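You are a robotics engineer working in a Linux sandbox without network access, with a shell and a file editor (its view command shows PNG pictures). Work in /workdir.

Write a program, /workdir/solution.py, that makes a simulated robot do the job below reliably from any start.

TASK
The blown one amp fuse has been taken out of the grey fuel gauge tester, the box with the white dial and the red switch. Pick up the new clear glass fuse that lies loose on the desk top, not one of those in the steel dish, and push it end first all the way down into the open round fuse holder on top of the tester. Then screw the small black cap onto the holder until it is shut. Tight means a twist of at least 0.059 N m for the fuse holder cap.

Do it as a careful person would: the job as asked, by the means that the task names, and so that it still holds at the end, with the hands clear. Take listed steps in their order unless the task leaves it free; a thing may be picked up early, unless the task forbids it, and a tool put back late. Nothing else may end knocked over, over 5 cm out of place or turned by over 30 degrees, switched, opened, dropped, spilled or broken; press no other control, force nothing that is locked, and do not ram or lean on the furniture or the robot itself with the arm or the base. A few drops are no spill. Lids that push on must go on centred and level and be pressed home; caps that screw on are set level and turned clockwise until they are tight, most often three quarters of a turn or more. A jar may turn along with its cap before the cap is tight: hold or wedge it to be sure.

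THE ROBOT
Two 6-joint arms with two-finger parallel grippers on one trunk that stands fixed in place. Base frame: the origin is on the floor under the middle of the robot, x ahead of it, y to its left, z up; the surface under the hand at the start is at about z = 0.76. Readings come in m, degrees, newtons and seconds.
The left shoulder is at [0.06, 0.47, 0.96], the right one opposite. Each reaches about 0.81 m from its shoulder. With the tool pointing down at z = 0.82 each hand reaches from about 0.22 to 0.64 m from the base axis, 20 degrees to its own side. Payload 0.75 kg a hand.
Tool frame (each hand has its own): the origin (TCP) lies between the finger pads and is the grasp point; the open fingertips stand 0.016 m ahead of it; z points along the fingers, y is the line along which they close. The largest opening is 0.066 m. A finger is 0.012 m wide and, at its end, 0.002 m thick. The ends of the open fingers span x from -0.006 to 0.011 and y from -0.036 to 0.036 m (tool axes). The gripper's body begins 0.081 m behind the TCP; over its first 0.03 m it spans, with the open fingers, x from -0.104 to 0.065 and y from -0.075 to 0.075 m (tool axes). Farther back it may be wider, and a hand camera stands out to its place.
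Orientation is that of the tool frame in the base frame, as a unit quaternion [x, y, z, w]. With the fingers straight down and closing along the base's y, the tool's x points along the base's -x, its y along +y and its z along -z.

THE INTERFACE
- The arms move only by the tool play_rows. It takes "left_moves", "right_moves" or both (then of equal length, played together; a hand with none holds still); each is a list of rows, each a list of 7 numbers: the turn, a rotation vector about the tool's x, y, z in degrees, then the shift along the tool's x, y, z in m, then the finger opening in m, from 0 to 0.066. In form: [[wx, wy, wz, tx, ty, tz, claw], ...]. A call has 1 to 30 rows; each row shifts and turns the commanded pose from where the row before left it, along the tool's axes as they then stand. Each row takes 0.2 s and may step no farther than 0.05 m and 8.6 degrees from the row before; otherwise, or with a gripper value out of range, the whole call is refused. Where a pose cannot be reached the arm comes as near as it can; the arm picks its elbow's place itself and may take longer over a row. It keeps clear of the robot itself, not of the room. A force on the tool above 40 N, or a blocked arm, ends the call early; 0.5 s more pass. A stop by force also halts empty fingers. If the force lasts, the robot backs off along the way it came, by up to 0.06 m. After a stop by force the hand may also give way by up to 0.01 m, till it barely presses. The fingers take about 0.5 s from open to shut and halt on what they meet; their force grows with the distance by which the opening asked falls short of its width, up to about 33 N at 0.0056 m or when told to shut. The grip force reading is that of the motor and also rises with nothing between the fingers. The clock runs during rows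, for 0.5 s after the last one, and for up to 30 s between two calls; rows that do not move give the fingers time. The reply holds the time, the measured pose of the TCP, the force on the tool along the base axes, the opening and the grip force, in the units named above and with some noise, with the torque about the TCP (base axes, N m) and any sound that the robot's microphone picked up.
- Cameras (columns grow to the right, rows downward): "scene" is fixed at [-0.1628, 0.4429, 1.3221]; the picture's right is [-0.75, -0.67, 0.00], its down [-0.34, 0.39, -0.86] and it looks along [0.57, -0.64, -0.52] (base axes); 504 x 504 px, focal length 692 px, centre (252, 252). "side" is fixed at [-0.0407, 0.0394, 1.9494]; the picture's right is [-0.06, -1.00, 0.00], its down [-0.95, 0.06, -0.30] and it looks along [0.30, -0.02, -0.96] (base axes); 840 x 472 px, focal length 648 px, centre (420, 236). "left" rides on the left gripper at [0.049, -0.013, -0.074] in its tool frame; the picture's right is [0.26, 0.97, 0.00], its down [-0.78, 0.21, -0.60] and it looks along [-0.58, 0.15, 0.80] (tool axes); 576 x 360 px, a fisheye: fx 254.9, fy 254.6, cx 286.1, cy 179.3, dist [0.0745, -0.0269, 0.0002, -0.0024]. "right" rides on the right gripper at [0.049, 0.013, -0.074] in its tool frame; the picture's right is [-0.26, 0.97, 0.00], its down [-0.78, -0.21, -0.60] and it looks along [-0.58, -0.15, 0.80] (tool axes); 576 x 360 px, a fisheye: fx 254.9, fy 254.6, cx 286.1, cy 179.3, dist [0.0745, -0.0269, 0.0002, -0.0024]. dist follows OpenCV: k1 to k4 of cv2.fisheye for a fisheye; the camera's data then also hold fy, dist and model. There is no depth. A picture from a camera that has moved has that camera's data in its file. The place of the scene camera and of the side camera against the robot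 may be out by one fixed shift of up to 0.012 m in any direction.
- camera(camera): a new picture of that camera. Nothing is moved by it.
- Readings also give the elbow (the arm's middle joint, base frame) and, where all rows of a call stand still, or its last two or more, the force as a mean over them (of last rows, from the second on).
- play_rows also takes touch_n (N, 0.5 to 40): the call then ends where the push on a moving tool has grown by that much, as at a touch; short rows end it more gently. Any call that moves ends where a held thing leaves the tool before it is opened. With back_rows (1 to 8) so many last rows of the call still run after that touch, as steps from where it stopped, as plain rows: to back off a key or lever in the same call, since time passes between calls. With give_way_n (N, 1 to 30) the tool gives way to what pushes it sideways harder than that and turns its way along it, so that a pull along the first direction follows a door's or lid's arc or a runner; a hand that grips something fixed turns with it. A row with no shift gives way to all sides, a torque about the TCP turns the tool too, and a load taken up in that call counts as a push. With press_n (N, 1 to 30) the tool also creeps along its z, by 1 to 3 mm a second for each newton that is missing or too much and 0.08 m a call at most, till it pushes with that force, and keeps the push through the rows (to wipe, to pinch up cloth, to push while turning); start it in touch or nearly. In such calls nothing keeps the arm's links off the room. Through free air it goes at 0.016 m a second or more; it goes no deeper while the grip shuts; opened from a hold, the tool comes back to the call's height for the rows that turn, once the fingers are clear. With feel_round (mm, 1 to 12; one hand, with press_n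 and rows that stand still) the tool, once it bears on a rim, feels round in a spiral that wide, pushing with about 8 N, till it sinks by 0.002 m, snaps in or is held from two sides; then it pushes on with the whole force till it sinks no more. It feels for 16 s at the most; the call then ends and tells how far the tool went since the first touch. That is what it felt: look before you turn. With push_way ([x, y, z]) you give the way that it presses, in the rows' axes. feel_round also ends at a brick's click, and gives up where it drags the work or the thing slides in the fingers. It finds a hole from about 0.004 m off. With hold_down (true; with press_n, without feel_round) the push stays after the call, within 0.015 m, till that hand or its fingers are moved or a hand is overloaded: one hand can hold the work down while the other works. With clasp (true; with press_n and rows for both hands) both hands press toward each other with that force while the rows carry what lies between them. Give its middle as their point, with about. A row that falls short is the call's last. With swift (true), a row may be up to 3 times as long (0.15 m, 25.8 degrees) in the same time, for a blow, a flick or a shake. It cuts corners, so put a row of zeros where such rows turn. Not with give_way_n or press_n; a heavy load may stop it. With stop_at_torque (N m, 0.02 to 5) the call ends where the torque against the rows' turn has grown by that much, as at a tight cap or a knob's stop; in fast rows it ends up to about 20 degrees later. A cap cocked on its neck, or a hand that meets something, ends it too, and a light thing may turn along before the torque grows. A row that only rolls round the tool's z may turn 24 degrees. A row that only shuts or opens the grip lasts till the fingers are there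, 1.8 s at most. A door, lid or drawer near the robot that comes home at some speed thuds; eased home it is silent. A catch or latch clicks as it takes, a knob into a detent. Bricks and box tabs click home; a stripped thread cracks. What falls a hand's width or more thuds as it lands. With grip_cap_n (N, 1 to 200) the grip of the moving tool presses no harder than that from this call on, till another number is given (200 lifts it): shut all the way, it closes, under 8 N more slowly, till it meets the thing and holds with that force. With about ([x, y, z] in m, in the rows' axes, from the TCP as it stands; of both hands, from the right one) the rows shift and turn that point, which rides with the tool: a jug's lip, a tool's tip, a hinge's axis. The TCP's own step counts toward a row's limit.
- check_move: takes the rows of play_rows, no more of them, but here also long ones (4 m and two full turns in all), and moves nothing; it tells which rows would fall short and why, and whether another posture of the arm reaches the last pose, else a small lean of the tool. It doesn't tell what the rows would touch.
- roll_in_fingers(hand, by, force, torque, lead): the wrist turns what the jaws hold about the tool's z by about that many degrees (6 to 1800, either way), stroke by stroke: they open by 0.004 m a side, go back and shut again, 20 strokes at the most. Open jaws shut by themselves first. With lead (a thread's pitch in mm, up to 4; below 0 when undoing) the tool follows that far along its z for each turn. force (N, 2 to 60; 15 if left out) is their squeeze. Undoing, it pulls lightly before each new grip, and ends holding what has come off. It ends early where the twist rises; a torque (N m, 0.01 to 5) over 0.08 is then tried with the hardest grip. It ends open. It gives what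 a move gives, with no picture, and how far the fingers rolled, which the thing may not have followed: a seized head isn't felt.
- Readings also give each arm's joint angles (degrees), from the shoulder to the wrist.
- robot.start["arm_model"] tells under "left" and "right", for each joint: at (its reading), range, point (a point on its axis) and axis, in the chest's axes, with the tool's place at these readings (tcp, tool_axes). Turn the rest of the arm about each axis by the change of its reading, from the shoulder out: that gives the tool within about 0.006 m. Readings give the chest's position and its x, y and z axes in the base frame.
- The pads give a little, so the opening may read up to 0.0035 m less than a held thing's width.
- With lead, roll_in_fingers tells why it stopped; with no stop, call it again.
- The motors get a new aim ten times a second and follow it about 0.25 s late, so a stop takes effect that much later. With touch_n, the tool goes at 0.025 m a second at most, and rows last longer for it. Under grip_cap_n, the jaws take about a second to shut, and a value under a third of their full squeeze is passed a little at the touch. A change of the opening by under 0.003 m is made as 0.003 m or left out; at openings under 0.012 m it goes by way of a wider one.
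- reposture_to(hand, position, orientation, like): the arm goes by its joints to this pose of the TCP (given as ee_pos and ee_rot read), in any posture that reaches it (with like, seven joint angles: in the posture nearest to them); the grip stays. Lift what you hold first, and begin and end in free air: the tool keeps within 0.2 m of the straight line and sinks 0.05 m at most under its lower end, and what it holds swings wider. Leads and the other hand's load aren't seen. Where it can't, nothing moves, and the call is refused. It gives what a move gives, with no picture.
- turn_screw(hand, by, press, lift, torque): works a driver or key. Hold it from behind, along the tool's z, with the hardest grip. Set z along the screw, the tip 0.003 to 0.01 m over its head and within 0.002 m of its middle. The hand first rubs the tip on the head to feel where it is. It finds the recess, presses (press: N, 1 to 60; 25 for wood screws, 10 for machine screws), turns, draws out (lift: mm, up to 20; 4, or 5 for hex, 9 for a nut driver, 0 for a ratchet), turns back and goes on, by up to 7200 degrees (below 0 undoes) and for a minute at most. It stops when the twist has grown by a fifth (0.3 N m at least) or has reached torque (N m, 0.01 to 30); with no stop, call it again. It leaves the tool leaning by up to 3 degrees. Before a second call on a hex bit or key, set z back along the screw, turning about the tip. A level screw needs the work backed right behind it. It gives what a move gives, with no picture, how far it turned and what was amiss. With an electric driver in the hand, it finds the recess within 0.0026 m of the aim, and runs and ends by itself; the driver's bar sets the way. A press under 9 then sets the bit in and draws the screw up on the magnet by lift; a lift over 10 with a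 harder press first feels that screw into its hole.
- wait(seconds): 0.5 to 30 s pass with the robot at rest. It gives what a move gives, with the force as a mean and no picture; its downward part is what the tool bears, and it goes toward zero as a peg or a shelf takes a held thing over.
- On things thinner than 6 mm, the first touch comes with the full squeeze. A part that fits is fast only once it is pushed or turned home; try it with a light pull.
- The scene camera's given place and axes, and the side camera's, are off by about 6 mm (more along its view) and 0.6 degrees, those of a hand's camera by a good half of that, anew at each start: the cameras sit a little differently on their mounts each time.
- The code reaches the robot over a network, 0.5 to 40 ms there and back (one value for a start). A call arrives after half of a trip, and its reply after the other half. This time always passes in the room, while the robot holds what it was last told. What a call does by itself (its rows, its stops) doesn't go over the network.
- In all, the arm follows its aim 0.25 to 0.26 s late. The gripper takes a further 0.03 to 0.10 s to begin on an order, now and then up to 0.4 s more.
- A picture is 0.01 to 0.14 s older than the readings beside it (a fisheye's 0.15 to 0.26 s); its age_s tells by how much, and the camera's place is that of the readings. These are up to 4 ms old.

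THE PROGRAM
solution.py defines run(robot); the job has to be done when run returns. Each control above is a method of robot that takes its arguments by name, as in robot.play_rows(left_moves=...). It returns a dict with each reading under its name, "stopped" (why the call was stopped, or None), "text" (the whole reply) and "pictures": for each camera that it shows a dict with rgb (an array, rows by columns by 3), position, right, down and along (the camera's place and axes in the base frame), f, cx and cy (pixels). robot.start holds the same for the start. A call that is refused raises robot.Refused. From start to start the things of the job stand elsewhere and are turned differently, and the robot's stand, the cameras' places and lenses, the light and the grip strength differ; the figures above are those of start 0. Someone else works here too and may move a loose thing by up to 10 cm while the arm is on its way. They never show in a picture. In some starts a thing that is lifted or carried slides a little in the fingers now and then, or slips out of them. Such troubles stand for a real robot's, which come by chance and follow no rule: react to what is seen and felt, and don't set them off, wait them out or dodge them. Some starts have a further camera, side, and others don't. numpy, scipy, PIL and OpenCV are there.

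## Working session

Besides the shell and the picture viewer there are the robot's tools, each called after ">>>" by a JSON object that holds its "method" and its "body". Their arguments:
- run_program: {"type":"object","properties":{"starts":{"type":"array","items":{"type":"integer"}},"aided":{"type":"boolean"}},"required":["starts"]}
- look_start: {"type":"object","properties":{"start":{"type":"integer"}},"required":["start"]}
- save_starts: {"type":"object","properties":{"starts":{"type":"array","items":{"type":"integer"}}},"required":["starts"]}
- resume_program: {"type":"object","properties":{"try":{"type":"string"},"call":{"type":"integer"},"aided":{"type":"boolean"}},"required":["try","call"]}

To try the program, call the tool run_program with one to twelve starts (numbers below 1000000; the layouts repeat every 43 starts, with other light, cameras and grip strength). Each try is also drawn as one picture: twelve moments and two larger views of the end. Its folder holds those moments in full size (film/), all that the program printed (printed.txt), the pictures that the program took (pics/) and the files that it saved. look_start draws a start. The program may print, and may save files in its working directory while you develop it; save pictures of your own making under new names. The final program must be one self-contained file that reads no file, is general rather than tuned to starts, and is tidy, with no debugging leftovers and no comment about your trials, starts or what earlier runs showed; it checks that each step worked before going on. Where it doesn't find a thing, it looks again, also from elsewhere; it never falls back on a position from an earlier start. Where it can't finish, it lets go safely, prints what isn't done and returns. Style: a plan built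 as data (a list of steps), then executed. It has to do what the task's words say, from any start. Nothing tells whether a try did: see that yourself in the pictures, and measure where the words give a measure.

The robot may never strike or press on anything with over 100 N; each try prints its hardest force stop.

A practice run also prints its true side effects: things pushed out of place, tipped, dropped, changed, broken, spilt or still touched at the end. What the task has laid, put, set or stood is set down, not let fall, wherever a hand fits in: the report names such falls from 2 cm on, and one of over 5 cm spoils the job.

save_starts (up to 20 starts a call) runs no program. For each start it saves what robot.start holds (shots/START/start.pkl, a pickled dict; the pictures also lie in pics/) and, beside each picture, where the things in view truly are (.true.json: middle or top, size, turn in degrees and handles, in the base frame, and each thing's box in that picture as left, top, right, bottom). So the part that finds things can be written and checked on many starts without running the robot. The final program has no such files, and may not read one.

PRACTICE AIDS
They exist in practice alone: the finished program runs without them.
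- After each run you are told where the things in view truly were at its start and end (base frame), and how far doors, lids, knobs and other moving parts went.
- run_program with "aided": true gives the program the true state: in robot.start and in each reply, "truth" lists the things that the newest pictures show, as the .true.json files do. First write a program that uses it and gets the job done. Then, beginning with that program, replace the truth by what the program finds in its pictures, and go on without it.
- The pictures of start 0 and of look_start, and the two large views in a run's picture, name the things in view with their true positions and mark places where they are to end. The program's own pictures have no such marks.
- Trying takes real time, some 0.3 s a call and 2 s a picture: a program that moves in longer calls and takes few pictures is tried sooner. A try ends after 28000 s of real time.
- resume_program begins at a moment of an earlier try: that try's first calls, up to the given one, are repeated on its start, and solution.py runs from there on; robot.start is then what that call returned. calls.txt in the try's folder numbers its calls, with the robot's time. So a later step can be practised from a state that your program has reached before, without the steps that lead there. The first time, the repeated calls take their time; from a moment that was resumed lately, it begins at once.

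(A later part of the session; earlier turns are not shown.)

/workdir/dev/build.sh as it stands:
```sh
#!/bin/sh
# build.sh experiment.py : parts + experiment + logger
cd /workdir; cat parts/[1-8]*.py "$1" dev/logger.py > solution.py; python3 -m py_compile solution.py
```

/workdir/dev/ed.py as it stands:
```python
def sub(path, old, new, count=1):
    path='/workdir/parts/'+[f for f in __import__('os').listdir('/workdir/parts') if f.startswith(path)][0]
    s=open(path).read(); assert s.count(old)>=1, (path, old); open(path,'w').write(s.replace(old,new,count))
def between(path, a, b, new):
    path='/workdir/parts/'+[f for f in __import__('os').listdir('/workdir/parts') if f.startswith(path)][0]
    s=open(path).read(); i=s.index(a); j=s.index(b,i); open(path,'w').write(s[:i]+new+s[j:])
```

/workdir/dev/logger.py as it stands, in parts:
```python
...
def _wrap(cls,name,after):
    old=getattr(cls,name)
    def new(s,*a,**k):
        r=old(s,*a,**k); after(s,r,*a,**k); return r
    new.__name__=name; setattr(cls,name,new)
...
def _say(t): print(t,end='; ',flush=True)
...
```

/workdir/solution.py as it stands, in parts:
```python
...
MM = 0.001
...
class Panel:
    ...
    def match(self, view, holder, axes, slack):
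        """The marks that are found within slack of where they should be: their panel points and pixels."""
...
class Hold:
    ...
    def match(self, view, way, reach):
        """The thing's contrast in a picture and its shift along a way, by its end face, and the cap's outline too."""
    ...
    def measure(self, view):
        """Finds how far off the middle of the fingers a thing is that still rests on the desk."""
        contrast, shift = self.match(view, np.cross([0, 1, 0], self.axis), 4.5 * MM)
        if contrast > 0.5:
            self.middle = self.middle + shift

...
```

```bash
cd /workdir && python3 - <<'E'
exec(open('dev/ed.py').read())
sub('80','''        """Finds how far off the middle of the fingers a thing is that still rests on the desk."""
        contrast, shift = self.match(view, np.cross([0, 1, 0], self.axis), 4.5 * MM)
''','''        """Finds where in the fingers a thing is that still rests on the desk, stopping short of its mirror image."""
        contrast, shift = self.match(view, np.cross([0, 1, 0], self.axis), min(self.thing.radius, 4.5 * MM))
''')
E
cat parts/[1-8]*.py > solution.py && python3 -m py_compile solution.py && wc -l solution.py && grep -n "open(\|truth\|pickle\|print(" solution.py; awk 'length>120' solution.py; sed -n '/^class Job/,/def sight_fuse/p' solution.py | head -75; python3 - <<'E'
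import ast,re
s=open('/workdir/solution.py').read(); t=ast.parse(s)
names=[n.name for n in ast.walk(t) if isinstance(n,(ast.FunctionDef,ast.ClassDef))]+re.findall(r'\b[A-Z][A-Z_]{2,}\b',s)
print('unused:',sorted({n for n in names if len(re.findall(r'\b'+n+r'\b',s))<2}))
E
```

```text
1514 solution.py
1458:                print(f"the cap is tight: after {turned / DEG:.0f} degrees the twist has risen by {rise:.2f} N m")
1499:            print(f"trouble, trying to {name}: {trouble}")
1514:        print("not done:", "; ".join(name for name, *_ in PLAN[index:]))
class Job:
    def __init__(self, robot):
        self.bench = Bench(robot)
        self.planner = Planner(self.bench)
        self.hold = self.origin = None
        self.wary, self.fuse_top, self.twists = True, FUSE_TOP * UP, []

    def survey(self):
        bench = self.bench
        views = bench.overview()
        bench.map_desk(views)
        bench.find_tester(views)
        for thing in (bench.fuse, bench.cap):
            bench.guess(thing, views + bench.views)

    def fetch(self, thing):
        """Ends with a thing in a hand that can bring it to the holder. An arm that is passed the task keeps it."""
        bench, arm, passed = self.bench, None, False
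        thing.ruled_out.clear()
        for _ in range(12):
            if self.hold:
                return
            arm = arm or self.planner.route(thing, bench.arms)[0].arm
            bench.use(arm)
            if not bench.confirm(arm, thing):
                bench.search(thing)
                arm, passed = None, False
                continue
            if thing is bench.cap and (thing.tumbled or not standing(thing.axis)):
                bench.orient_cap(arm)
            grasp, layby = self.planner.route(thing, [arm] if passed else bench.arms)
            if grasp.arm is not arm or grasp.merit <= 0:
                arm, passed = next(other for other in bench.arms if other is not arm), True
                continue
            self.pick(thing, grasp)
            if self.hold and layby:
                self.put_down(*layby)
                arm, passed = None, False
        if not self.hold:
            raise Setback(f"the {thing.name} cannot be reached")

    def pick(self, thing, grasp):
        """Takes a thing. If a last look does not show it under the hand, it is first measured once more."""
        arm, axes, point = grasp.arm, tool_axes(grasp.yaw, grasp.lean), grip_point(thing, grasp.lean)
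        is_fuse = thing is self.bench.fuse
        axis = -thing.axis if is_fuse and thing.axis @ heading(grasp.yaw) < 0 else thing.axis
        arm.claw = grasp.width + 2 * GAP
        arm.approach(thing.middle + 0.035 * UP - axes @ point, axes)
        self.wary = not self.wary or thing.shows_in(arm.look())
        if not self.wary:
            return arm.withdraw()
        arm.lower(point, thing.middle - is_fuse * 6 * MM * UP, axes, thing.middle[2] + MM)
        arm.grip(0.0)
        position, axes = arm.pose()
        middle = at_height(thing.middle, arm.where(point)[2]) if is_fuse else thing.middle
        along = axis @ axes * ([0, 1, 0] if grasp.width == thing.length else [1, 0, 1])
        hold = Hold(arm, thing, (middle - position) @ axes * [1, 0, 1], along / np.linalg.norm(along), grasp.width)
        self.hold, self.origin, arm.load = hold, (thing.middle, axes), 0.012
        if not hold.firm():
            thing.misses.append((grasp, thing.middle))
            raise Setback(f"the fingers missed the {thing.name}")
        if hold.axis[2] > 0.6:
            hold.measure(arm.look())
        arm.withdraw()

    def let_go(self):
        arm, self.hold = self.bench.working, None
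        arm.load = 0.0
        if not arm.claw:
            arm.grip(arm.opening + 2 * GAP + MM)
        arm.withdraw()

    def put_down(self, middle, axes):
        hold = self.hold
        hold.arm.approach(middle + 0.04 * UP - axes @ hold.middle, axes)
unused: ['FUEL', 'INTER_NEAREST', 'ONOFF', 'SENDER', 'TM_CCOEFF_NORMED']
```

>>> {"method": "run_program", "body": {"starts": [129,137,151,152,145]}}

```text
start 129: the program ran to its end; ended at 459 s after 396 calls; force stops 0; side effects: none; picture: runs/038_start129/film.png
truly, at the start (base frame, m): one amp fuse middle [0.37, -0.06, 0.763], turned -90.0 degrees; tester fuse holder top [0.288, 0.033, 0.794], turned -102.0 degrees; fuel gauge tester middle [0.327, 0.078, 0.795], turned -102.0 degrees; fuel gauge needle middle [0.327, 0.127, 0.812], turned to -0.0 degrees (shut 0.0, open 100.0); tester switch middle [0.297, 0.073, 0.814], turned to -10.0 degrees (shut -10.0, open 10.0); tester battery middle [0.378, 0.113, 0.796], turned -102.0 degrees; fuse holder cap middle [0.44, -0.08, 0.77], turned -90.0 degrees; test probe middle [0.514, 0.262, 0.768], turned 108.0 degrees; test probe middle [0.54, 0.253, 0.768], turned 104.0 degrees; keyboard tray middle [0.439, 0.12, 0.648], slid to 0.0 (shut 0.0, open 0.28); red lead plug middle [0.628, 0.27, 0.797], turned -70.0 degrees; black lead plug middle [0.61, 0.302, 0.797], turned -70.0 degrees; five amp fuse middle [0.61, -0.064, 0.767], turned -85.0 degrees; fuse dish middle [0.61, -0.065, 0.77], turned -90.0 degrees; fifteen amp fuse middle [0.614, -0.076, 0.767], turned -95.0 degrees; smoked five amp fuse middle [0.61, -0.088, 0.767], turned -90.0 degrees
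truly, at the end (base frame, m): one amp fuse middle [0.289, 0.032, 0.81], turned -24.0 degrees; tester fuse holder top [0.288, 0.033, 0.794], turned -102.0 degrees; fuel gauge tester middle [0.327, 0.078, 0.795], turned -102.0 degrees; fuel gauge needle middle [0.327, 0.127, 0.812], turned to 0.0 degrees (shut 0.0, open 100.0); tester switch middle [0.297, 0.072, 0.814], turned to -10.0 degrees (shut -10.0, open 10.0); tester battery middle [0.378, 0.113, 0.796], turned -102.0 degrees; fuse holder cap middle [0.288, 0.033, 0.821], turned 121.0 degrees; test probe middle [0.514, 0.262, 0.768], turned 108.0 degrees; test probe middle [0.54, 0.253, 0.768], turned 104.0 degrees; shop rag middle [0.558, -0.571, 0.771], its own corners [[0.585, -0.567, 0.761], [0.653, -0.624, 0.761], [0.55, -0.617, 0.771], [0.49, -0.55, 0.761]], 52% lying open
truly, parts that move: fuel gauge needle turns from 0 (shut) to 100 (open) degrees: -0 at the start, -0 to -0 on the way, 0 at the end; tester switch turns from -10 (shut) to 10 (open) degrees: -10 at the start, -10 to -10 on the way, -10 at the end; keyboard tray slides from 0 (shut) to 280 (open) mm: 0 at the start, 0 to 0 on the way, 0 at the end; monitor power key slides from 0 (shut) to 1 (open) mm: -0 at the start, -0 to -0 on the way, -0 at the end
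the cap is tight: after 185 degrees the twist has risen by 0.19 N m

start 137: the program ran to its end; ended at 1105 s after 927 calls; force stops 0; side effects: none; picture: runs/038_start137/film.png
truly, at the start (base frame, m): one amp fuse middle [0.37, -0.06, 0.763], turned -90.0 degrees; tester fuse holder top [0.35, 0.022, 0.794], turned -111.0 degrees; fuel gauge tester middle [0.395, 0.06, 0.795], turned -111.0 degrees; fuse holder cap middle [0.44, -0.08, 0.77], turned -90.0 degrees; fuel gauge needle middle [0.401, 0.109, 0.812], turned to -0.0 degrees (shut 0.0, open 100.0); tester switch middle [0.364, 0.06, 0.814], turned to -10.0 degrees (shut -10.0, open 10.0); tester battery middle [0.45, 0.087, 0.796], turned -111.0 degrees; smoked five amp fuse middle [0.61, -0.088, 0.767], turned -90.0 degrees; fifteen amp fuse middle [0.614, -0.076, 0.767], turned -95.0 degrees; five amp fuse middle [0.61, -0.064, 0.767], turned -85.0 degrees; fuse dish middle [0.61, -0.065, 0.77], turned -90.0 degrees; smoked one amp fuse middle [0.635, -0.07, 0.767], turned 0.0 degrees; soldering iron middle [0.721, -0.23, 0.8], turned 0.0 degrees; test probe middle [0.514, 0.262, 0.768], turned 108.0 degrees; test probe middle [0.54, 0.253, 0.768], turned 104.0 degrees; monitor power key middle [0.74, -0.037, 0.842], slid to -0.0 (shut 0.0, open 0.001)
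truly, at the end (base frame, m): one amp fuse middle [0.352, 0.022, 0.81], turned -7.0 degrees; tester fuse holder top [0.352, 0.022, 0.794], turned -110.0 degrees; fuel gauge tester middle [0.397, 0.061, 0.795], turned -110.0 degrees; fuel gauge needle middle [0.403, 0.11, 0.812], turned to -0.0 degrees (shut 0.0, open 100.0); test probe middle [0.514, 0.262, 0.768], turned 108.0 degrees; tester switch middle [0.366, 0.06, 0.814], turned to -10.0 degrees (shut -10.0, open 10.0); test probe middle [0.54, 0.253, 0.768], turned 104.0 degrees; fuse holder cap middle [0.352, 0.022, 0.821], turned 99.0 degrees; tester battery middle [0.452, 0.089, 0.796], turned -110.0 degrees; shop rag middle [0.558, -0.571, 0.771], its own corners [[0.585, -0.567, 0.761], [0.653, -0.624, 0.761], [0.55, -0.617, 0.771], [0.49, -0.55, 0.761]], 52% lying open
truly, parts that move: fuel gauge needle turns from 0 (shut) to 100 (open) degrees: -0 at the start, -0 to -0 on the way, -0 at the end; tester switch turns from -10 (shut) to 10 (open) degrees: -10 at the start, -10 to -10 on the way, -10 at the end; monitor power key slides from 0 (shut) to 1 (open) mm: -0 at the start, -0 to -0 on the way, -0 at the end; soldering iron power key slides from 0 (shut) to 1 (open) mm: -0 at the start, -0 to -0 on the way, -0 at the end
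trouble, trying to put the fuse into the holder: the fuse cannot be reached
the cap is tight: after 180 degrees the twist has risen by 0.16 N m

start 151: the program ran to its end; ended at 519 s after 491 calls; force stops 0; side effects: none; picture: runs/038_start151/film.png
truly, at the start (base frame, m): one amp fuse middle [0.42, -0.01, 0.763], turned -90.0 degrees; tester fuse holder top [0.453, 0.06, 0.794], turned 3.0 degrees; fuel gauge tester middle [0.4, 0.086, 0.795], turned 3.0 degrees; fuel gauge needle middle [0.352, 0.073, 0.812], turned to -0.0 degrees (shut 0.0, open 100.0); tester battery middle [0.353, 0.127, 0.796], turned 3.0 degrees; tester switch middle [0.412, 0.059, 0.814], turned to -10.0 degrees (shut -10.0, open 10.0); fuse holder cap middle [0.49, -0.03, 0.77], turned -90.0 degrees
truly, at the end (base frame, m): one amp fuse middle [0.459, 0.067, 0.81], turned -82.0 degrees; tester fuse holder top [0.459, 0.067, 0.794], turned 6.0 degrees; fuel gauge tester middle [0.404, 0.09, 0.795], turned 6.0 degrees; tester battery middle [0.355, 0.128, 0.796], turned 6.0 degrees; fuel gauge needle middle [0.358, 0.074, 0.812], turned to 0.0 degrees (shut 0.0, open 100.0); test probe middle [0.564, 0.312, 0.768], turned 108.0 degrees; tester switch middle [0.418, 0.063, 0.814], turned to -10.0 degrees (shut -10.0, open 10.0)
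truly, parts that move: fuel gauge needle turns from 0 (shut) to 100 (open) degrees: -0 at the start, -0 to -0 on the way, 0 at the end; tester switch turns from -10 (shut) to 10 (open) degrees: -10 at the start, -10 to -10 on the way, -10 at the end; soldering iron power key slides from 0 (shut) to 1 (open) mm: -0 at the start, -0 to -0 on the way, -0 at the end; monitor power key slides from 0 (shut) to 1 (open) mm: -0 at the start, -0 to -0 on the way, -0 at the end; multimeter dial turns from 0 (shut) to 135 (open) degrees: 0 at the start, 0 to 0 on the way, 0 at the end
the cap is tight: after 210 degrees the twist has risen by 0.20 N m

start 152: the program ran to its end; ended at 511 s after 490 calls; force stops 0; side effects: none; picture: runs/038_start152/film.png
truly, at the start (base frame, m): one amp fuse middle [0.42, -0.11, 0.763], turned -90.0 degrees; tester fuse holder top [0.391, 0.162, 0.794], turned 132.0 degrees; fuel gauge tester middle [0.404, 0.104, 0.795], turned 132.0 degrees; tester switch middle [0.418, 0.131, 0.814], turned to -10.0 degrees (shut -10.0, open 10.0); fuel gauge needle middle [0.444, 0.076, 0.812], turned to -0.0 degrees (shut 0.0, open 100.0); tester battery middle [0.402, 0.042, 0.796], turned 132.0 degrees; fuse holder cap middle [0.49, -0.13, 0.77], turned -90.0 degrees; test probe middle [0.564, 0.212, 0.768], turned 108.0 degrees; test probe middle [0.589, 0.203, 0.768], turned 104.0 degrees
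truly, at the end (base frame, m): one amp fuse middle [0.393, 0.161, 0.81], turned -24.0 degrees; tester fuse holder top [0.393, 0.161, 0.794], turned 131.0 degrees; fuel gauge tester middle [0.406, 0.103, 0.795], turned 131.0 degrees; fuse holder cap middle [0.393, 0.161, 0.821], turned -20.0 degrees; tester switch middle [0.42, 0.131, 0.814], turned to -10.0 degrees (shut -10.0, open 10.0); fuel gauge needle middle [0.446, 0.075, 0.812], turned to -0.0 degrees (shut 0.0, open 100.0)
truly, parts that move: tester switch turns from -10 (shut) to 10 (open) degrees: -10 at the start, -10 to -10 on the way, -10 at the end; fuel gauge needle turns from 0 (shut) to 100 (open) degrees: -0 at the start, -0 to -0 on the way, -0 at the end; soldering iron power key slides from 0 (shut) to 1 (open) mm: -0 at the start, -0 to -0 on the way, -0 at the end; multimeter dial turns from 0 (shut) to 135 (open) degrees: 0 at the start, 0 to 0 on the way, 0 at the end; monitor power key slides from 0 (shut) to 1 (open) mm: -0 at the start, -0 to -0 on the way, -0 at the end
the cap is tight: after 210 degrees the twist has risen by 0.22 N m

start 145: the program ran to its end; ended at 326 s after 328 calls; force stops 0; side effects: none; picture: runs/038_start145/film.png
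truly, at the start (base frame, m): one amp fuse middle [0.37, -0.11, 0.763], turned -90.0 degrees; tester fuse holder top [0.454, -0.024, 0.794], turned -81.0 degrees; fuel gauge tester middle [0.473, 0.032, 0.795], turned -81.0 degrees; fuel gauge needle middle [0.455, 0.077, 0.812], turned to -0.0 degrees (shut 0.0, open 100.0); tester switch middle [0.447, 0.016, 0.814], turned to -10.0 degrees (shut -10.0, open 10.0); tester battery middle [0.508, 0.083, 0.796], turned -81.0 degrees; fuse holder cap middle [0.44, -0.13, 0.77], turned -90.0 degrees; test probe middle [0.514, 0.212, 0.768], turned 108.0 degrees; test probe middle [0.539, 0.203, 0.768], turned 104.0 degrees; black lead plug middle [0.61, 0.252, 0.797], turned -70.0 degrees; red lead plug middle [0.628, 0.22, 0.797], turned -70.0 degrees; smoked five amp fuse middle [0.61, -0.138, 0.767], turned -90.0 degrees; five amp fuse middle [0.61, -0.114, 0.767], turned -85.0 degrees; fuse dish middle [0.61, -0.115, 0.77], turned -90.0 degrees; fifteen amp fuse middle [0.614, -0.126, 0.767], turned -95.0 degrees; multimeter dial middle [0.663, 0.255, 0.801], turned to 0.0 degrees (shut 0.0, open 135.0)
truly, at the end (base frame, m): one amp fuse middle [0.455, -0.023, 0.81], turned -153.0 degrees; tester fuse holder top [0.455, -0.024, 0.794], turned -80.0 degrees; fuel gauge tester middle [0.474, 0.033, 0.795], turned -80.0 degrees; test probe middle [0.514, 0.212, 0.768], turned 108.0 degrees
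truly, parts that move: fuel gauge needle turns from 0 (shut) to 100 (open) degrees: -0 at the start, -0 to -0 on the way, 0 at the end; tester switch turns from -10 (shut) to 10 (open) degrees: -10 at the start, -10 to -10 on the way, -10 at the end; multimeter dial turns from 0 (shut) to 135 (open) degrees: 0 at the start, 0 to 0 on the way, 0 at the end; monitor power key slides from 0 (shut) to 1 (open) mm: -0 at the start, -0 to -0 on the way, -0 at the end; soldering iron power key slides from 0 (shut) to 1 (open) mm: -0 at the start, -0 to -0 on the way, -0 at the end
the cap is tight: after 195 degrees the twist has risen by 0.24 N m
```

```bash
cd /workdir && cp solution.py /tmp/final_038.py && cat >> dev/logger.py <<'E'
_wrap(Bench,'confirm',lambda s,r,a,t:_say(f"conf {a.hand[0]} {int(r)} {t.middle[0]:.3f},{t.middle[1]:.3f}"))
E
dev/build.sh /dev/null
```

```text
(no output)
```

>>> {"method": "run_program", "body": {"starts": [137], "aided": true}}

```text
start 137: the program ran to its end; ended at 375 s after 349 calls; force stops 0; side effects: none; picture: runs/039_start137/film.png
truly, at the start (base frame, m): one amp fuse middle [0.37, -0.06, 0.763], turned -90.0 degrees; tester fuse holder top [0.35, 0.022, 0.794], turned -111.0 degrees; fuel gauge tester middle [0.395, 0.06, 0.795], turned -111.0 degrees; fuse holder cap middle [0.44, -0.08, 0.77], turned -90.0 degrees; fuel gauge needle middle [0.401, 0.109, 0.812], turned to -0.0 degrees (shut 0.0, open 100.0); tester switch middle [0.364, 0.06, 0.814], turned to -10.0 degrees (shut -10.0, open 10.0); tester battery middle [0.45, 0.087, 0.796], turned -111.0 degrees; smoked five amp fuse middle [0.61, -0.088, 0.767], turned -90.0 degrees; fifteen amp fuse middle [0.614, -0.076, 0.767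], turned -95.0 degrees; five amp fuse middle [0.61, -0.064, 0.767], turned -85.0 degrees; fuse dish middle [0.61, -0.065, 0.77], turned -90.0 degrees; smoked one amp fuse middle [0.635, -0.07, 0.767], turned 0.0 degrees; soldering iron middle [0.721, -0.23, 0.8], turned 0.0 degrees; test probe middle [0.514, 0.262, 0.768], turned 108.0 degrees; test probe middle [0.54, 0.253, 0.768], turned 104.0 degrees; monitor power key middle [0.74, -0.037, 0.842], slid to -0.0 (shut 0.0, open 0.001)
truly, at the end (base frame, m): one amp fuse middle [0.352, 0.02, 0.81], turned -157.0 degrees; tester fuse holder top [0.352, 0.02, 0.794], turned -110.0 degrees; fuel gauge tester middle [0.396, 0.059, 0.795], turned -110.0 degrees; fuel gauge needle middle [0.402, 0.108, 0.812], turned to -0.0 degrees (shut 0.0, open 100.0); test probe middle [0.514, 0.262, 0.768], turned 108.0 degrees; tester switch middle [0.365, 0.059, 0.814], turned to -10.0 degrees (shut -10.0, open 10.0); test probe middle [0.54, 0.253, 0.768], turned 104.0 degrees; fuse holder cap middle [0.352, 0.02, 0.821], turned 116.0 degrees; tester battery middle [0.452, 0.087, 0.796], turned -110.0 degrees; shop rag middle [0.558, -0.571, 0.771], its own corners [[0.585, -0.567, 0.761], [0.653, -0.624, 0.761], [0.55, -0.617, 0.771], [0.49, -0.55, 0.761]], 52% lying open
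truly, parts that move: fuel gauge needle turns from 0 (shut) to 100 (open) degrees: -0 at the start, -0 to -0 on the way, -0 at the end; tester switch turns from -10 (shut) to 10 (open) degrees: -10 at the start, -10 to -10 on the way, -10 at the end; monitor power key slides from 0 (shut) to 1 (open) mm: -0 at the start, -0 to -0 on the way, -0 at the end
conf r 1 0.381,-0.070; pick fuse r m0.62 y-1 l45; try slid -0.0; press 17.0; conf r 1 0.450,-0.092; pick cap r m0.94 y30 l15; try slid -0.0; press 3.1; the cap is tight: after 200 degrees the twist has risen by 0.25 N m
```

```bash
cd /workdir && cp /tmp/final_038.py solution.py; ls runs/038_start137 runs/038_start137/pics | head -20; ls runs/038_start137/pics | wc -l; sed -n '1,3p;48,52p' runs/038_start137/calls.txt | cut -c1-220; ls runs/038_start137/pics | grep -v json | tr '\n' ' ' | sed 's/.png//g; s/_right/r/g; s/_left/l/g; s/_scene/S/g; s/_side/D/g' | cut -c1-1500
```

```text
runs/038_start137:
calls.txt
film
film.png
pics
printed.txt
solution.py

runs/038_start137/pics:
000_left.json
000_left.png
000_right.json
000_right.png
000_scene.json
000_scene.png
000_side.json
000_side.png
004_scene.json
004_scene.png
005_side.json
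196
1 2.9 s play_rows
2 5.8 s play_rows
3 5.8 s camera
48 75.4 s play_rows
49 76.9 s play_rows
50 77.9 s wait
51 77.9 s camera
52 79.3 s play_rows
000l 000r 000S 000D 004S 005D 009r 012r 016r 019r 023r 026r 030r 034r 037r 040r 044r 047r 051r 054r 061r 127l 131l 134l 138l 141l 145l 148l 153l 156l 160l 163l 166l 170l 173l 176l 181r 184r 188r 192r 253l 256l 260l 265r 268r 271r 276r 337l 340l 344l 349r 352r 355r 360r 418l 421l 426l 430r 433r 436r 441r 499l 502l 506l 510r 513r 517r 521r 578l 581l 586l 590r 593r 596r 600l 604l 608l 612l 671l 675l 680l 708l 716l 748l 752l 792l 796r 799r 802r 806r 830r 838r 862r 866r 904l 909l 916l 920l 
```

```bash
cd /workdir && wc -l parts/*.py && cat parts/70_planner.py
```

```text
  177 parts/10_geometry.py
   99 parts/20_views.py
  120 parts/30_panel.py
  140 parts/40_finders.py
  248 parts/50_arm.py
  235 parts/60_bench.py
  122 parts/70_planner.py
  373 parts/80_job.py
 1514 total
# ---------------------------------------------------------------- which arm, and which way round

Choice = namedtuple("Choice", "merit arm yaw lean width")
YAWS = np.arange(0, 360, 15) * DEG
GAP = 7 * MM  # between a thing and each open finger
PADS = np.array([3.9, 0, 13]) * MM
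CAP_MIDDLE = CAP_SEAT + CAP_HEIGHT / 2


def best_of(choices):
    return max(choices, key=lambda choice: choice.merit)


def grip_point(thing, lean):
    """A thing's middle in the tool frame. The fuse is thin, so the fingertips go right down to the desk."""
    if thing.name == "cap":
        return PADS
    return FINGER[0] + np.array([5 * MM + 6.4 * MM * lean, 0, FUSE_RADIUS]) @ tool_axes(0, lean)


class Planner:
    """Rates poses of the hands: merit 1 is a comfortable posture with room to spare, under 0 is out of the question."""

    def __init__(self, bench):
        self.bench = bench

    def merit(self, arm, point, goal, axes, width, beside=None):
        position = goal - axes @ point
        low, high = arm.posture(position, axes), arm.posture(position + 0.05 * UP, axes)
        merit = min(arm.ease(low), arm.ease(high), 25 * DEG) / (25 * DEG)
        if merit <= 0:
            return -1.0
        skin = hand_skin(position, axes, width + 2 * GAP)
        room = self.bench.distance(skin) - MM
        if beside is not None:
            room = min(room, np.linalg.norm(skin - beside, axis=-1).min() - 0.02)
        camera = position + axes @ arm.mount[0]
        unknown = camera[2] < DESK_Z + 0.07 and flat(camera) > flat(goal) and self.bench.room_at(camera) < 0.03
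        return min(merit, room / (5 * MM)) - 0.1 * abs(low[3]) - 0.4 * unknown + 0.05 * (arm is self.bench.working)

    def at_holder(self, arm, point, height, lean, width):
        """The best yaw for bringing a point of the tool to a height over the holder."""
        goal = self.bench.holder + height * UP
        return best_of(Choice(self.merit(arm, point, goal, tool_axes(yaw, lean), width), arm, yaw, lean, width)
                       for yaw in YAWS)

    def upright(self):
        """The arm that comes down best on the holder, leaning no more than its reach demands."""
        choices = [self.at_holder(arm, PADS, CAP_MIDDLE, lean, 2 * CAP_RADIUS)
                   for arm, lean in product(self.bench.arms, np.arange(0, 25, 6) * DEG)]
        return best_of(choice._replace(merit=choice.merit - 2.5 * choice.lean) for choice in choices)

    def fitting(self, arm, thing, point, lean):
        """How to bring a thing that is held at a point to the holder, with the tool at a lean."""
        height = CAP_MIDDLE if thing is self.bench.cap else FUSE_LENGTH / 2 - 7 * MM
        return self.at_holder(arm, point, height, lean, 2 * thing.radius)

    def on_desk(self, arm, thing, middle, yaw, lean, width):
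        other = self.bench.cap.middle if thing is self.bench.fuse else None
        merit = self.merit(arm, grip_point(thing, lean), middle, tool_axes(yaw, lean), width, other)
        misses = sum(miss.arm is arm and miss.lean == lean and abs(wrapped(miss.yaw - yaw)) < 20 * DEG
                     and flat(place - middle) < 0.015 for miss, place in thing.misses)
        return Choice(merit - 0.4 * abs(lean) - 0.3 * misses, arm, yaw, lean, width)

    def grasps(self, arm, thing, middle, axis, leans, endwise=False):
        """Ways to take a thing by its sides, or a lying one by its ends."""
        yaws = YAWS[::2] if standing(axis) else bearing(axis) + np.array([0, np.pi]) + endwise * np.pi / 2
        width = thing.length if endwise else 2 * thing.radius
        return [self.on_desk(arm, thing, middle, yaw, lean * DEG, width) for yaw, lean in product(yaws, leans)]

    def delivery(self, thing, middle, axis, fittings, arms):
        """The best grasp with which an arm also gets a thing to the holder; fittings keeps what has been rated.

        A lying thing is taken with the hand leaning one way, and stood on end by leaning it the other way.
        """
        choices = []
        leans, tipping = ((0, 15, 30), 0) if standing(axis) else ((45,), np.pi / 2)
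        for arm in arms:
            for grasp in self.grasps(arm, thing, middle, axis, leans):
                key = arm, grasp.lean - tipping
                if key not in fittings:
                    fittings[key] = self.fitting(arm, thing, grip_point(thing, grasp.lean), key[1]).merit
                backward = thing is self.bench.cap and axis @ tool_axes(grasp.yaw, grasp.lean)[:, 2] < 0
                choices.append(grasp._replace(merit=min(grasp.merit + 0.2 * tipping, fittings[key]) - 2 * backward))
        return best_of(choices)

    def layby(self, thing, grasp, tipping, fittings):
        """The nearest bare spot where a held thing can be put down for a good delivery: merit, place and tool axes."""
        spots = self.bench.desk[::5, ::5][self.bench.room[::5, ::5] > 0.035]
        best, held = (-1.0, None, None), thing.axis @ tool_axes(grasp.yaw, grasp.lean)
        for spot in sorted(spots, key=lambda spot: flat(spot - thing.middle))[:250]:
            middle = at_height(spot, DESK_Z + thing.radius if tipping else thing.middle[2])
            detour = 0.5 * flat(spot - thing.middle)
            puts = [self.on_desk(grasp.arm, thing, middle, yaw, grasp.lean + tipping, grasp.width) for yaw in YAWS]
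            for put in [best_of(puts)] if standing(thing.axis) and not tipping else puts:
                if put.merit > best[0]:
                    axes = tool_axes(put.yaw, put.lean)
                    onward = self.delivery(thing, middle, at_rest(axes @ held), fittings, self.bench.arms)
                    merit = min(put.merit + 0.15, onward.merit) - detour
                    best = max(best, (merit, middle, axes), key=lambda option: option[0])
            if best[0] > 0.85 - detour:
                break
        return best

    def route(self, thing, arms):
        """A grasp for one of some arms, and where to put the thing down if it cannot get to the holder at one go.

        A cap that stands on its head is put down on its side.
        """
        fittings = {}
        direct = self.delivery(thing, thing.middle, thing.axis, fittings, arms)
        if direct.merit < 0.65:
            inverted = thing.axis[2] > 0.7
            ways = [((-30,) if inverted else (0, 15, 30, 45), False)] + [((0, 15), True)] * (not standing(thing.axis))
            grasp = best_of(grasp for arm, way in product(arms, ways)
                            for grasp in self.grasps(arm, thing, thing.middle, thing.axis, *way))
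            merit, *layby = self.layby(thing, grasp, inverted * 80 * DEG, fittings)
            if min(merit, grasp.merit + 0.15) > max(direct.merit + 0.15, 0):
                return grasp, layby
        return direct, None
```

```bash
cd /workdir && cat parts/80_job.py
```

```text
# ---------------------------------------------------------------- the job

TIGHT = 0.059  # N m
TWIST_STEP = 5 * DEG


class Hold:
    """A thing in a hand: its middle and axis in the tool frame, and its width between the fingers."""

    def __init__(self, arm, thing, middle, axis, width, entered=False):
        self.arm, self.thing, self.middle, self.axis, self.width = arm, thing, middle, axis, width
        self.entered, self.slid = entered, 0.0

    def foot(self):
        return self.middle + self.axis * self.thing.length / 2

    def lean(self):
        """Of the tool, for the thing to hang plumb."""
        return np.arctan2(self.axis[0], self.axis[2])

    def firm(self):
        return abs(self.arm.opening + 1.3 * MM - self.width) < 2 * MM

    def match(self, view, way, reach):
        """The thing's contrast in a picture and its shift along a way, by its end face, and the cap's outline too."""
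        thing, (position, axes) = self.thing, self.arm.pose()
        ways, axis = np.array([way, [0, 1, 0]]), axes @ self.axis

        def score(offset):
            middle = position + axes @ (self.middle + offset @ ways)
            face = cylinder(middle - axis * thing.length / 2, axis, thing.face, 0)
            body = cylinder(middle + 0.6 * MM * axis, axis, thing.radius, thing.length - 1.2 * MM)
            return np.mean([view.contrast(face), view.evenness(face)] + [view.contrast(body)] * (thing.name == "cap"))

        contrast, offset = settle(score, (reach, 1.5 * MM), 0.5 * MM)
        return contrast, offset @ ways

    def measure(self, view):
        """Finds where in the fingers a thing is that still rests on the desk, stopping short of its mirror image."""
        contrast, shift = self.match(view, np.cross([0, 1, 0], self.axis), min(self.thing.radius, 4.5 * MM))
        if contrast > 0.5:
            self.middle = self.middle + shift

    def remeasure(self, view):
        """Follows the thing's sliding in the fingers, which goes along its axis as it hangs."""
        contrast, shift = self.match(view, np.cross([0, 1, 0], self.axis), 4.5 * MM)
        if abs(shift[0]) + abs(shift[2]) > 0.8 * MM:
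            contrast, shift = self.match(view, self.axis, 9 * MM)
        self.middle, self.slid = self.middle + shift, self.slid + shift @ self.axis
        if contrast < 0.45 or abs(self.slid) > 4.5 * MM or not self.firm():
            raise Setback(f"the {self.thing.name} has slipped")


class Job:
    def __init__(self, robot):
        self.bench = Bench(robot)
        self.planner = Planner(self.bench)
        self.hold = self.origin = None
        self.wary, self.fuse_top, self.twists = True, FUSE_TOP * UP, []

    def survey(self):
        bench = self.bench
        views = bench.overview()
        bench.map_desk(views)
        bench.find_tester(views)
        for thing in (bench.fuse, bench.cap):
            bench.guess(thing, views + bench.views)

    def fetch(self, thing):
        """Ends with a thing in a hand that can bring it to the holder. An arm that is passed the task keeps it."""
        bench, arm, passed = self.bench, None, False
        thing.ruled_out.clear()
        for _ in range(12):
            if self.hold:
                return
            arm = arm or self.planner.route(thing, bench.arms)[0].arm
            bench.use(arm)
            if not bench.confirm(arm, thing):
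                bench.search(thing)
                arm, passed = None, False
                continue
            if thing is bench.cap and (thing.tumbled or not standing(thing.axis)):
                bench.orient_cap(arm)
            grasp, layby = self.planner.route(thing, [arm] if passed else bench.arms)
            if grasp.arm is not arm or grasp.merit <= 0:
                arm, passed = next(other for other in bench.arms if other is not arm), True
                continue
            self.pick(thing, grasp)
            if self.hold and layby:
                self.put_down(*layby)
                arm, passed = None, False
        if not self.hold:
            raise Setback(f"the {thing.name} cannot be reached")

    def pick(self, thing, grasp):
        """Takes a thing. If a last look does not show it under the hand, it is first measured once more."""
        arm, axes, point = grasp.arm, tool_axes(grasp.yaw, grasp.lean), grip_point(thing, grasp.lean)
        is_fuse = thing is self.bench.fuse
        axis = -thing.axis if is_fuse and thing.axis @ heading(grasp.yaw) < 0 else thing.axis
        arm.claw = grasp.width + 2 * GAP
        arm.approach(thing.middle + 0.035 * UP - axes @ point, axes)
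        self.wary = not self.wary or thing.shows_in(arm.look())
        if not self.wary:
            return arm.withdraw()
        arm.lower(point, thing.middle - is_fuse * 6 * MM * UP, axes, thing.middle[2] + MM)
        arm.grip(0.0)
        position, axes = arm.pose()
        middle = at_height(thing.middle, arm.where(point)[2]) if is_fuse else thing.middle
        along = axis @ axes * ([0, 1, 0] if grasp.width == thing.length else [1, 0, 1])
        hold = Hold(arm, thing, (middle - position) @ axes * [1, 0, 1], along / np.linalg.norm(along), grasp.width)
        self.hold, self.origin, arm.load = hold, (thing.middle, axes), 0.012
        if not hold.firm():
            thing.misses.append((grasp, thing.middle))
            raise Setback(f"the fingers missed the {thing.name}")
        if hold.axis[2] > 0.6:
            hold.measure(arm.look())
        arm.withdraw()

    def let_go(self):
        arm, self.hold = self.bench.working, None
        arm.load = 0.0
        if not arm.claw:
            arm.grip(arm.opening + 2 * GAP + MM)
        arm.withdraw()

    def put_down(self, middle, axes):
        hold = self.hold
        hold.arm.approach(middle + 0.04 * UP - axes @ hold.middle, axes)
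        hold.arm.lower(hold.middle, middle - 8 * MM * UP, axes, middle[2] + 2 * MM)
        hold.thing.middle = at_height(hold.arm.where(hold.middle), middle[2])
        hold.thing.axis = at_rest(axes @ hold.axis)
        self.let_go()

    def sight_fuse(self, height=FUSE_TOP):
        """Looks where the top of the fuse is, which leans loosely in the holder, and tells whether it was seen."""
        bench, self.fuse_top = self.bench, height * UP
        for view in bench.views_of(bench.working, bench.holder):
            if bench.track(view, 3, 0.05, 20):
                def score(offset):
                    face = cylinder(bench.holder + np.r_[offset, height], UP, FUSE_FACE, 0)
                    return (view.contrast(face) + view.evenness(face)) / 2

                contrast, offset = settle(score, 0.32 * height, 0.5 * MM)
                if contrast > 0.6:
                    self.fuse_top = np.r_[offset, height] @ about_z(bench.yaw)
                    return True
        return False

    def lookout(self, arm, position, axes):
        """A position near a given one from which the hand's camera sees enough of the panel's marks."""
        bench, corners = self.bench, np.array(list(product((1, -1), (1, -1), (0,))))
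        marks = Panel.MARKS[:, None, :3] + corners * Panel.MARKS[:, None, [3, 4, 4]]
        marks, ahead = marks @ about_z(bench.yaw).T + bench.holder, heading(bearing(axes[:, 1]) - np.pi / 2)

        def worth(step):
            joints = arm.posture(position + step, axes)
            if arm.ease(joints) < 10 * DEG:
                return -flat(step)
            return min(arm.would_see(joints, marks).all(1).sum(), 5) - flat(step) / 0.03

        return position + max((share * ahead for share in np.arange(-3, 6) * 0.012), key=worth)

    def hover(self, arm, point, axes, height):
        """Brings a point of the tool to a height near the holder, measures the tester, and returns the picture."""
        bench, planned = self.bench, self.bench.holder
        for last in (False, True):
            position = self.lookout(arm, bench.holder + height * UP - axes @ point, axes)
            if flat(position - arm.pose()[0]) < 0.07 and np.linalg.norm(turn_between(axes, arm.pose()[1])) < 5 * DEG:
                arm.glide(at_height(arm.pose()[0], position[2]), axes, 0.015)
                arm.glide(position, axes, 0.015)
            else:
                arm.approach(position, axes)
            view = arm.look()
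            if bench.track(view) or last:
                return view
            arm.withdraw()
            bench.sight_tester(arm)
            if flat(bench.holder - planned) > 0.02:
                raise Moved("the tester has been moved")

    def mate(self):
        """Lets the held thing down until its foot has entered the holder, or has gone over the fuse.

        After each touch on a rim the hand lifts, measures again and tries the likeliest place that is left.
        """
        bench, hold, arm = self.bench, self.hold, self.hold.arm
        choice, capping = self.planner.fitting(arm, hold.thing, hold.middle, hold.lean()), hold.thing is bench.cap
        if choice.merit < -0.1:
            raise Setback(f"the {arm.hand} arm cannot bring the {hold.thing.name} to the holder")
        axes = tool_axes(choice.yaw, choice.lean)
        offsets = level_grid(0, 4 * MM, 4 * MM, 0.25 * MM)
        chances = (1 + ((offsets @ about_z(choice.yaw) / [1.2 * MM, 0.7 * MM, 1]) ** 2).sum(-1) / 4) ** -3
        for attempt in range(8):
            if capping and attempt:
                self.sight_fuse()
            opening = capping * about_z(bench.yaw) @ self.fuse_top
            hold.remeasure(self.hover(arm, hold.foot(), axes, opening[2] + 0.04))
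            target = bench.holder + opening
            offset = offsets[np.unravel_index(np.argmax(blurred(chances, 2.5)), chances.shape)]
            arm.glide(target + offset + 0.035 * UP - axes @ hold.foot(), axes, 0.015)
            arm.lower(hold.foot(), target + offset - 7 * MM * UP, axes, target[2] + MM)
            if -5 * MM < arm.where(hold.foot())[2] - target[2] < -1.5 * MM:
                self.press(arm, hold.foot(), opening[2] - 2 * MM, 12, 12)
            miss = arm.where(hold.foot()) - target
            hold.entered = miss[2] < -4 * MM
            if hold.entered:
                return
            chances *= 1 - 0.9 * np.exp(-(flat(offsets - miss) / (1.1 * MM)) ** 4)
            for _ in range(3):
                arm.lift(0.008)
        raise Setback(f"the {hold.thing.name} does not go in")

    def insert_fuse(self):
        self.fetch(self.bench.fuse)
        self.mate()

    def come_down(self, choice, point, goal, gate):
        """Brings a point of the tool down to a goal in the tester's axes, after a look at the tester."""
        bench, arm, axes = self.bench, choice.arm, tool_axes(choice.yaw, choice.lean)
        self.hover(arm, point, axes, gate + 0.04)
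        goal, gate = bench.holder + about_z(bench.yaw) @ goal, bench.holder[2] + gate
        arm.glide(at_height(goal, gate + 0.035) - axes @ point, axes, 0.015)
        arm.lower(point, goal, axes, gate)

    def press(self, arm, point, home, force, most):
        """Pushes a point down the holder's axis until it stands at its home height, and returns its height."""
        heights = []
        while len(heights) < 30:
            now = arm.where(point) - self.bench.holder
            heights.append(now[2])
            at_home = len(heights) > 2 and heights[-3] - now[2] < 0.5 * MM and now[2] < home + 2 * MM
            if arm.push > (force if at_home else most) or now[2] < home - 4 * MM:
                break
            try:
                arm.shift(at_height(-0.25 * now * (arm.push < 12), -2 * MM))
            except Stopped:
                break
        return heights[-1]

    def push_fuse(self):
        self.let_go()
        choice = self.planner.upright()
        arm = choice.arm
        self.bench.use(arm)
        tips = np.array([3.4 + 12 * choice.lean, 0, 16]) * MM
        arm.claw = 0.0
        seen = self.sight_fuse(FUSE_TOP + 4 * MM)
        self.come_down(choice, tips, at_height(self.fuse_top, FUSE_TOP - 5 * MM), FUSE_LENGTH - 3 * MM)
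        height = self.press(arm, tips, FUSE_TOP, 18, 36)
        arm.withdraw()
        if height < FUSE_TOP - 4 * MM and not seen:
            raise Undone("there is no fuse in the holder")
        if abs(height - FUSE_TOP + MM) > 3 * MM:
            raise Setback("the fuse is not all the way down")

    def seat_cap(self):
        self.twists.clear()
        self.fetch(self.bench.cap)
        self.mate()

    def lower_cap(self):
        hold = self.hold
        if hold and self.press(hold.arm, hold.foot(), CAP_SEAT, 11, 20) > CAP_SEAT + 6 * MM:
            hold.entered = False
            raise Undone("the cap does not come down on the holder")
        self.let_go()

    def stroke(self, choice):
        """The yaws, clockwise, through which an arm can turn the cap without letting go."""
        arm, middle = choice.arm, self.bench.holder + CAP_MIDDLE * UP

        def onward(step):
            yaws = []
            while len(yaws) < 66:
                axes = tool_axes(choice.yaw + step * (len(yaws) + 1), choice.lean)
                joints = arm.posture(middle - axes @ PADS, axes)
                if arm.ease(joints) < 12 * DEG:
                    break
                yaws.append(choice.yaw + step * (len(yaws) + 1))
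            return yaws

        return onward(TWIST_STEP)[::-1] + [choice.yaw] + onward(-TWIST_STEP)

    def twist(self, arm, steps):
        """Turns the gripped cap clockwise until the twist stands clear of the joints' friction; returns by how much."""
        signs = 0
        for _ in range(steps):
            position, axes = arm.model.pose(arm.aim)
            spin = turn(-TWIST_STEP * UP @ arm.pose()[1] @ axes.T)
            arm.follow([arm.model.joints(position + axes @ PADS - spin @ axes @ PADS, spin @ axes, arm.aim, True)])
            self.twists.append(np.array(arm.reply[arm.hand + "_wrist_torque"]) @ -arm.model.pose(arm.joints)[1][:, 2])
            rise = np.array(self.twists[-4:]) - np.median(self.twists)
            if len(self.twists) > 10:
                signs += (rise.mean() > 0.11) + 3 * (rise[-2:].mean() > 0.155)
            if signs >= 3:
                return rise[-2:].mean()
        return 0.0

    def tighten_cap(self):
        """Turns the cap stroke by stroke. A stop within the first third of a turn counts only if it comes again."""
        bench, choice = self.bench, self.planner.upright()
        arm, rise = choice.arm, 0.0
        bench.use(arm)
        while len(self.twists) * TWIST_STEP < 3 * np.pi:
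            yaws = self.stroke(choice)
            arm.claw = choice.width + 2 * GAP
            self.come_down(choice._replace(yaw=yaws[0]), PADS, CAP_MIDDLE * UP, CAP_MIDDLE)
            arm.grip(0.0)
            self.hold = Hold(arm, bench.cap, PADS, None, choice.width, entered=True)
            if not self.hold.firm():
                raise Undone("there is no cap on the holder")
            arm.shift(-5 * MM * UP)
            before, rise = rise, self.twist(arm, len(yaws))
            turned = len(self.twists) * TWIST_STEP
            self.let_go()
            if rise > TIGHT and (before > TIGHT or turned > 120 * DEG):
                print(f"the cap is tight: after {turned / DEG:.0f} degrees the twist has risen by {rise:.2f} N m")
                return
        raise Setback("the cap does not get tight")

    def retire(self):
        for arm in self.bench.arms:
            arm.park()

    def recover(self, keep):
        """Gets the working hand clear, and empty unless it is to keep a good grip. What is on the holder stays."""
        hold = self.hold
        if hold:
            hold.thing.tumbled = True
        if hold and not hold.entered:
            if hold.firm():
                hold.arm.withdraw()
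                return None if keep else self.put_down(*self.origin)
            hold.thing.middle = at_height(hold.arm.where(hold.middle), self.origin[0][2])
        if self.bench.working:
            self.let_go()


# what is to be done, by which method, and the step to go back to where it finds the earlier work undone
PLAN = [
    ("find the tester, the fuse and the cap", Job.survey, 0),
    ("put the fuse into the holder", Job.insert_fuse, 1),
    ("push the fuse all the way down", Job.push_fuse, 1),
    ("see how the fuse stands", Job.sight_fuse, 1),
    ("put the cap over the fuse", Job.seat_cap, 3),
    ("set the cap on the holder", Job.lower_cap, 3),
    ("screw the cap tight", Job.tighten_cap, 3),
    ("draw the hands back", Job.retire, 3),
]
MOST_SETBACKS = 8


def run(robot):
    def trouble_with(name, step, *arguments):
        try:
            step(job, *arguments)
        except (Setback, robot.Refused) as trouble:
            print(f"trouble, trying to {name}: {trouble}")
            return trouble
        return None

    job, index, setbacks = Job(robot), 0, 0
    while index < len(PLAN) and setbacks < MOST_SETBACKS:
        name, step, back = PLAN[index]
        trouble = trouble_with(name, step)
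        if trouble is None:
            index += 1
        else:
            index, setbacks = back if isinstance(trouble, Undone) else index, setbacks + 1
            trouble_with("get clear", Job.recover, isinstance(trouble, Moved) and setbacks < MOST_SETBACKS)
    if index < len(PLAN):
        trouble_with("draw the hands back", Job.retire)
        print("not done:", "; ".join(name for name, *_ in PLAN[index:]))
```

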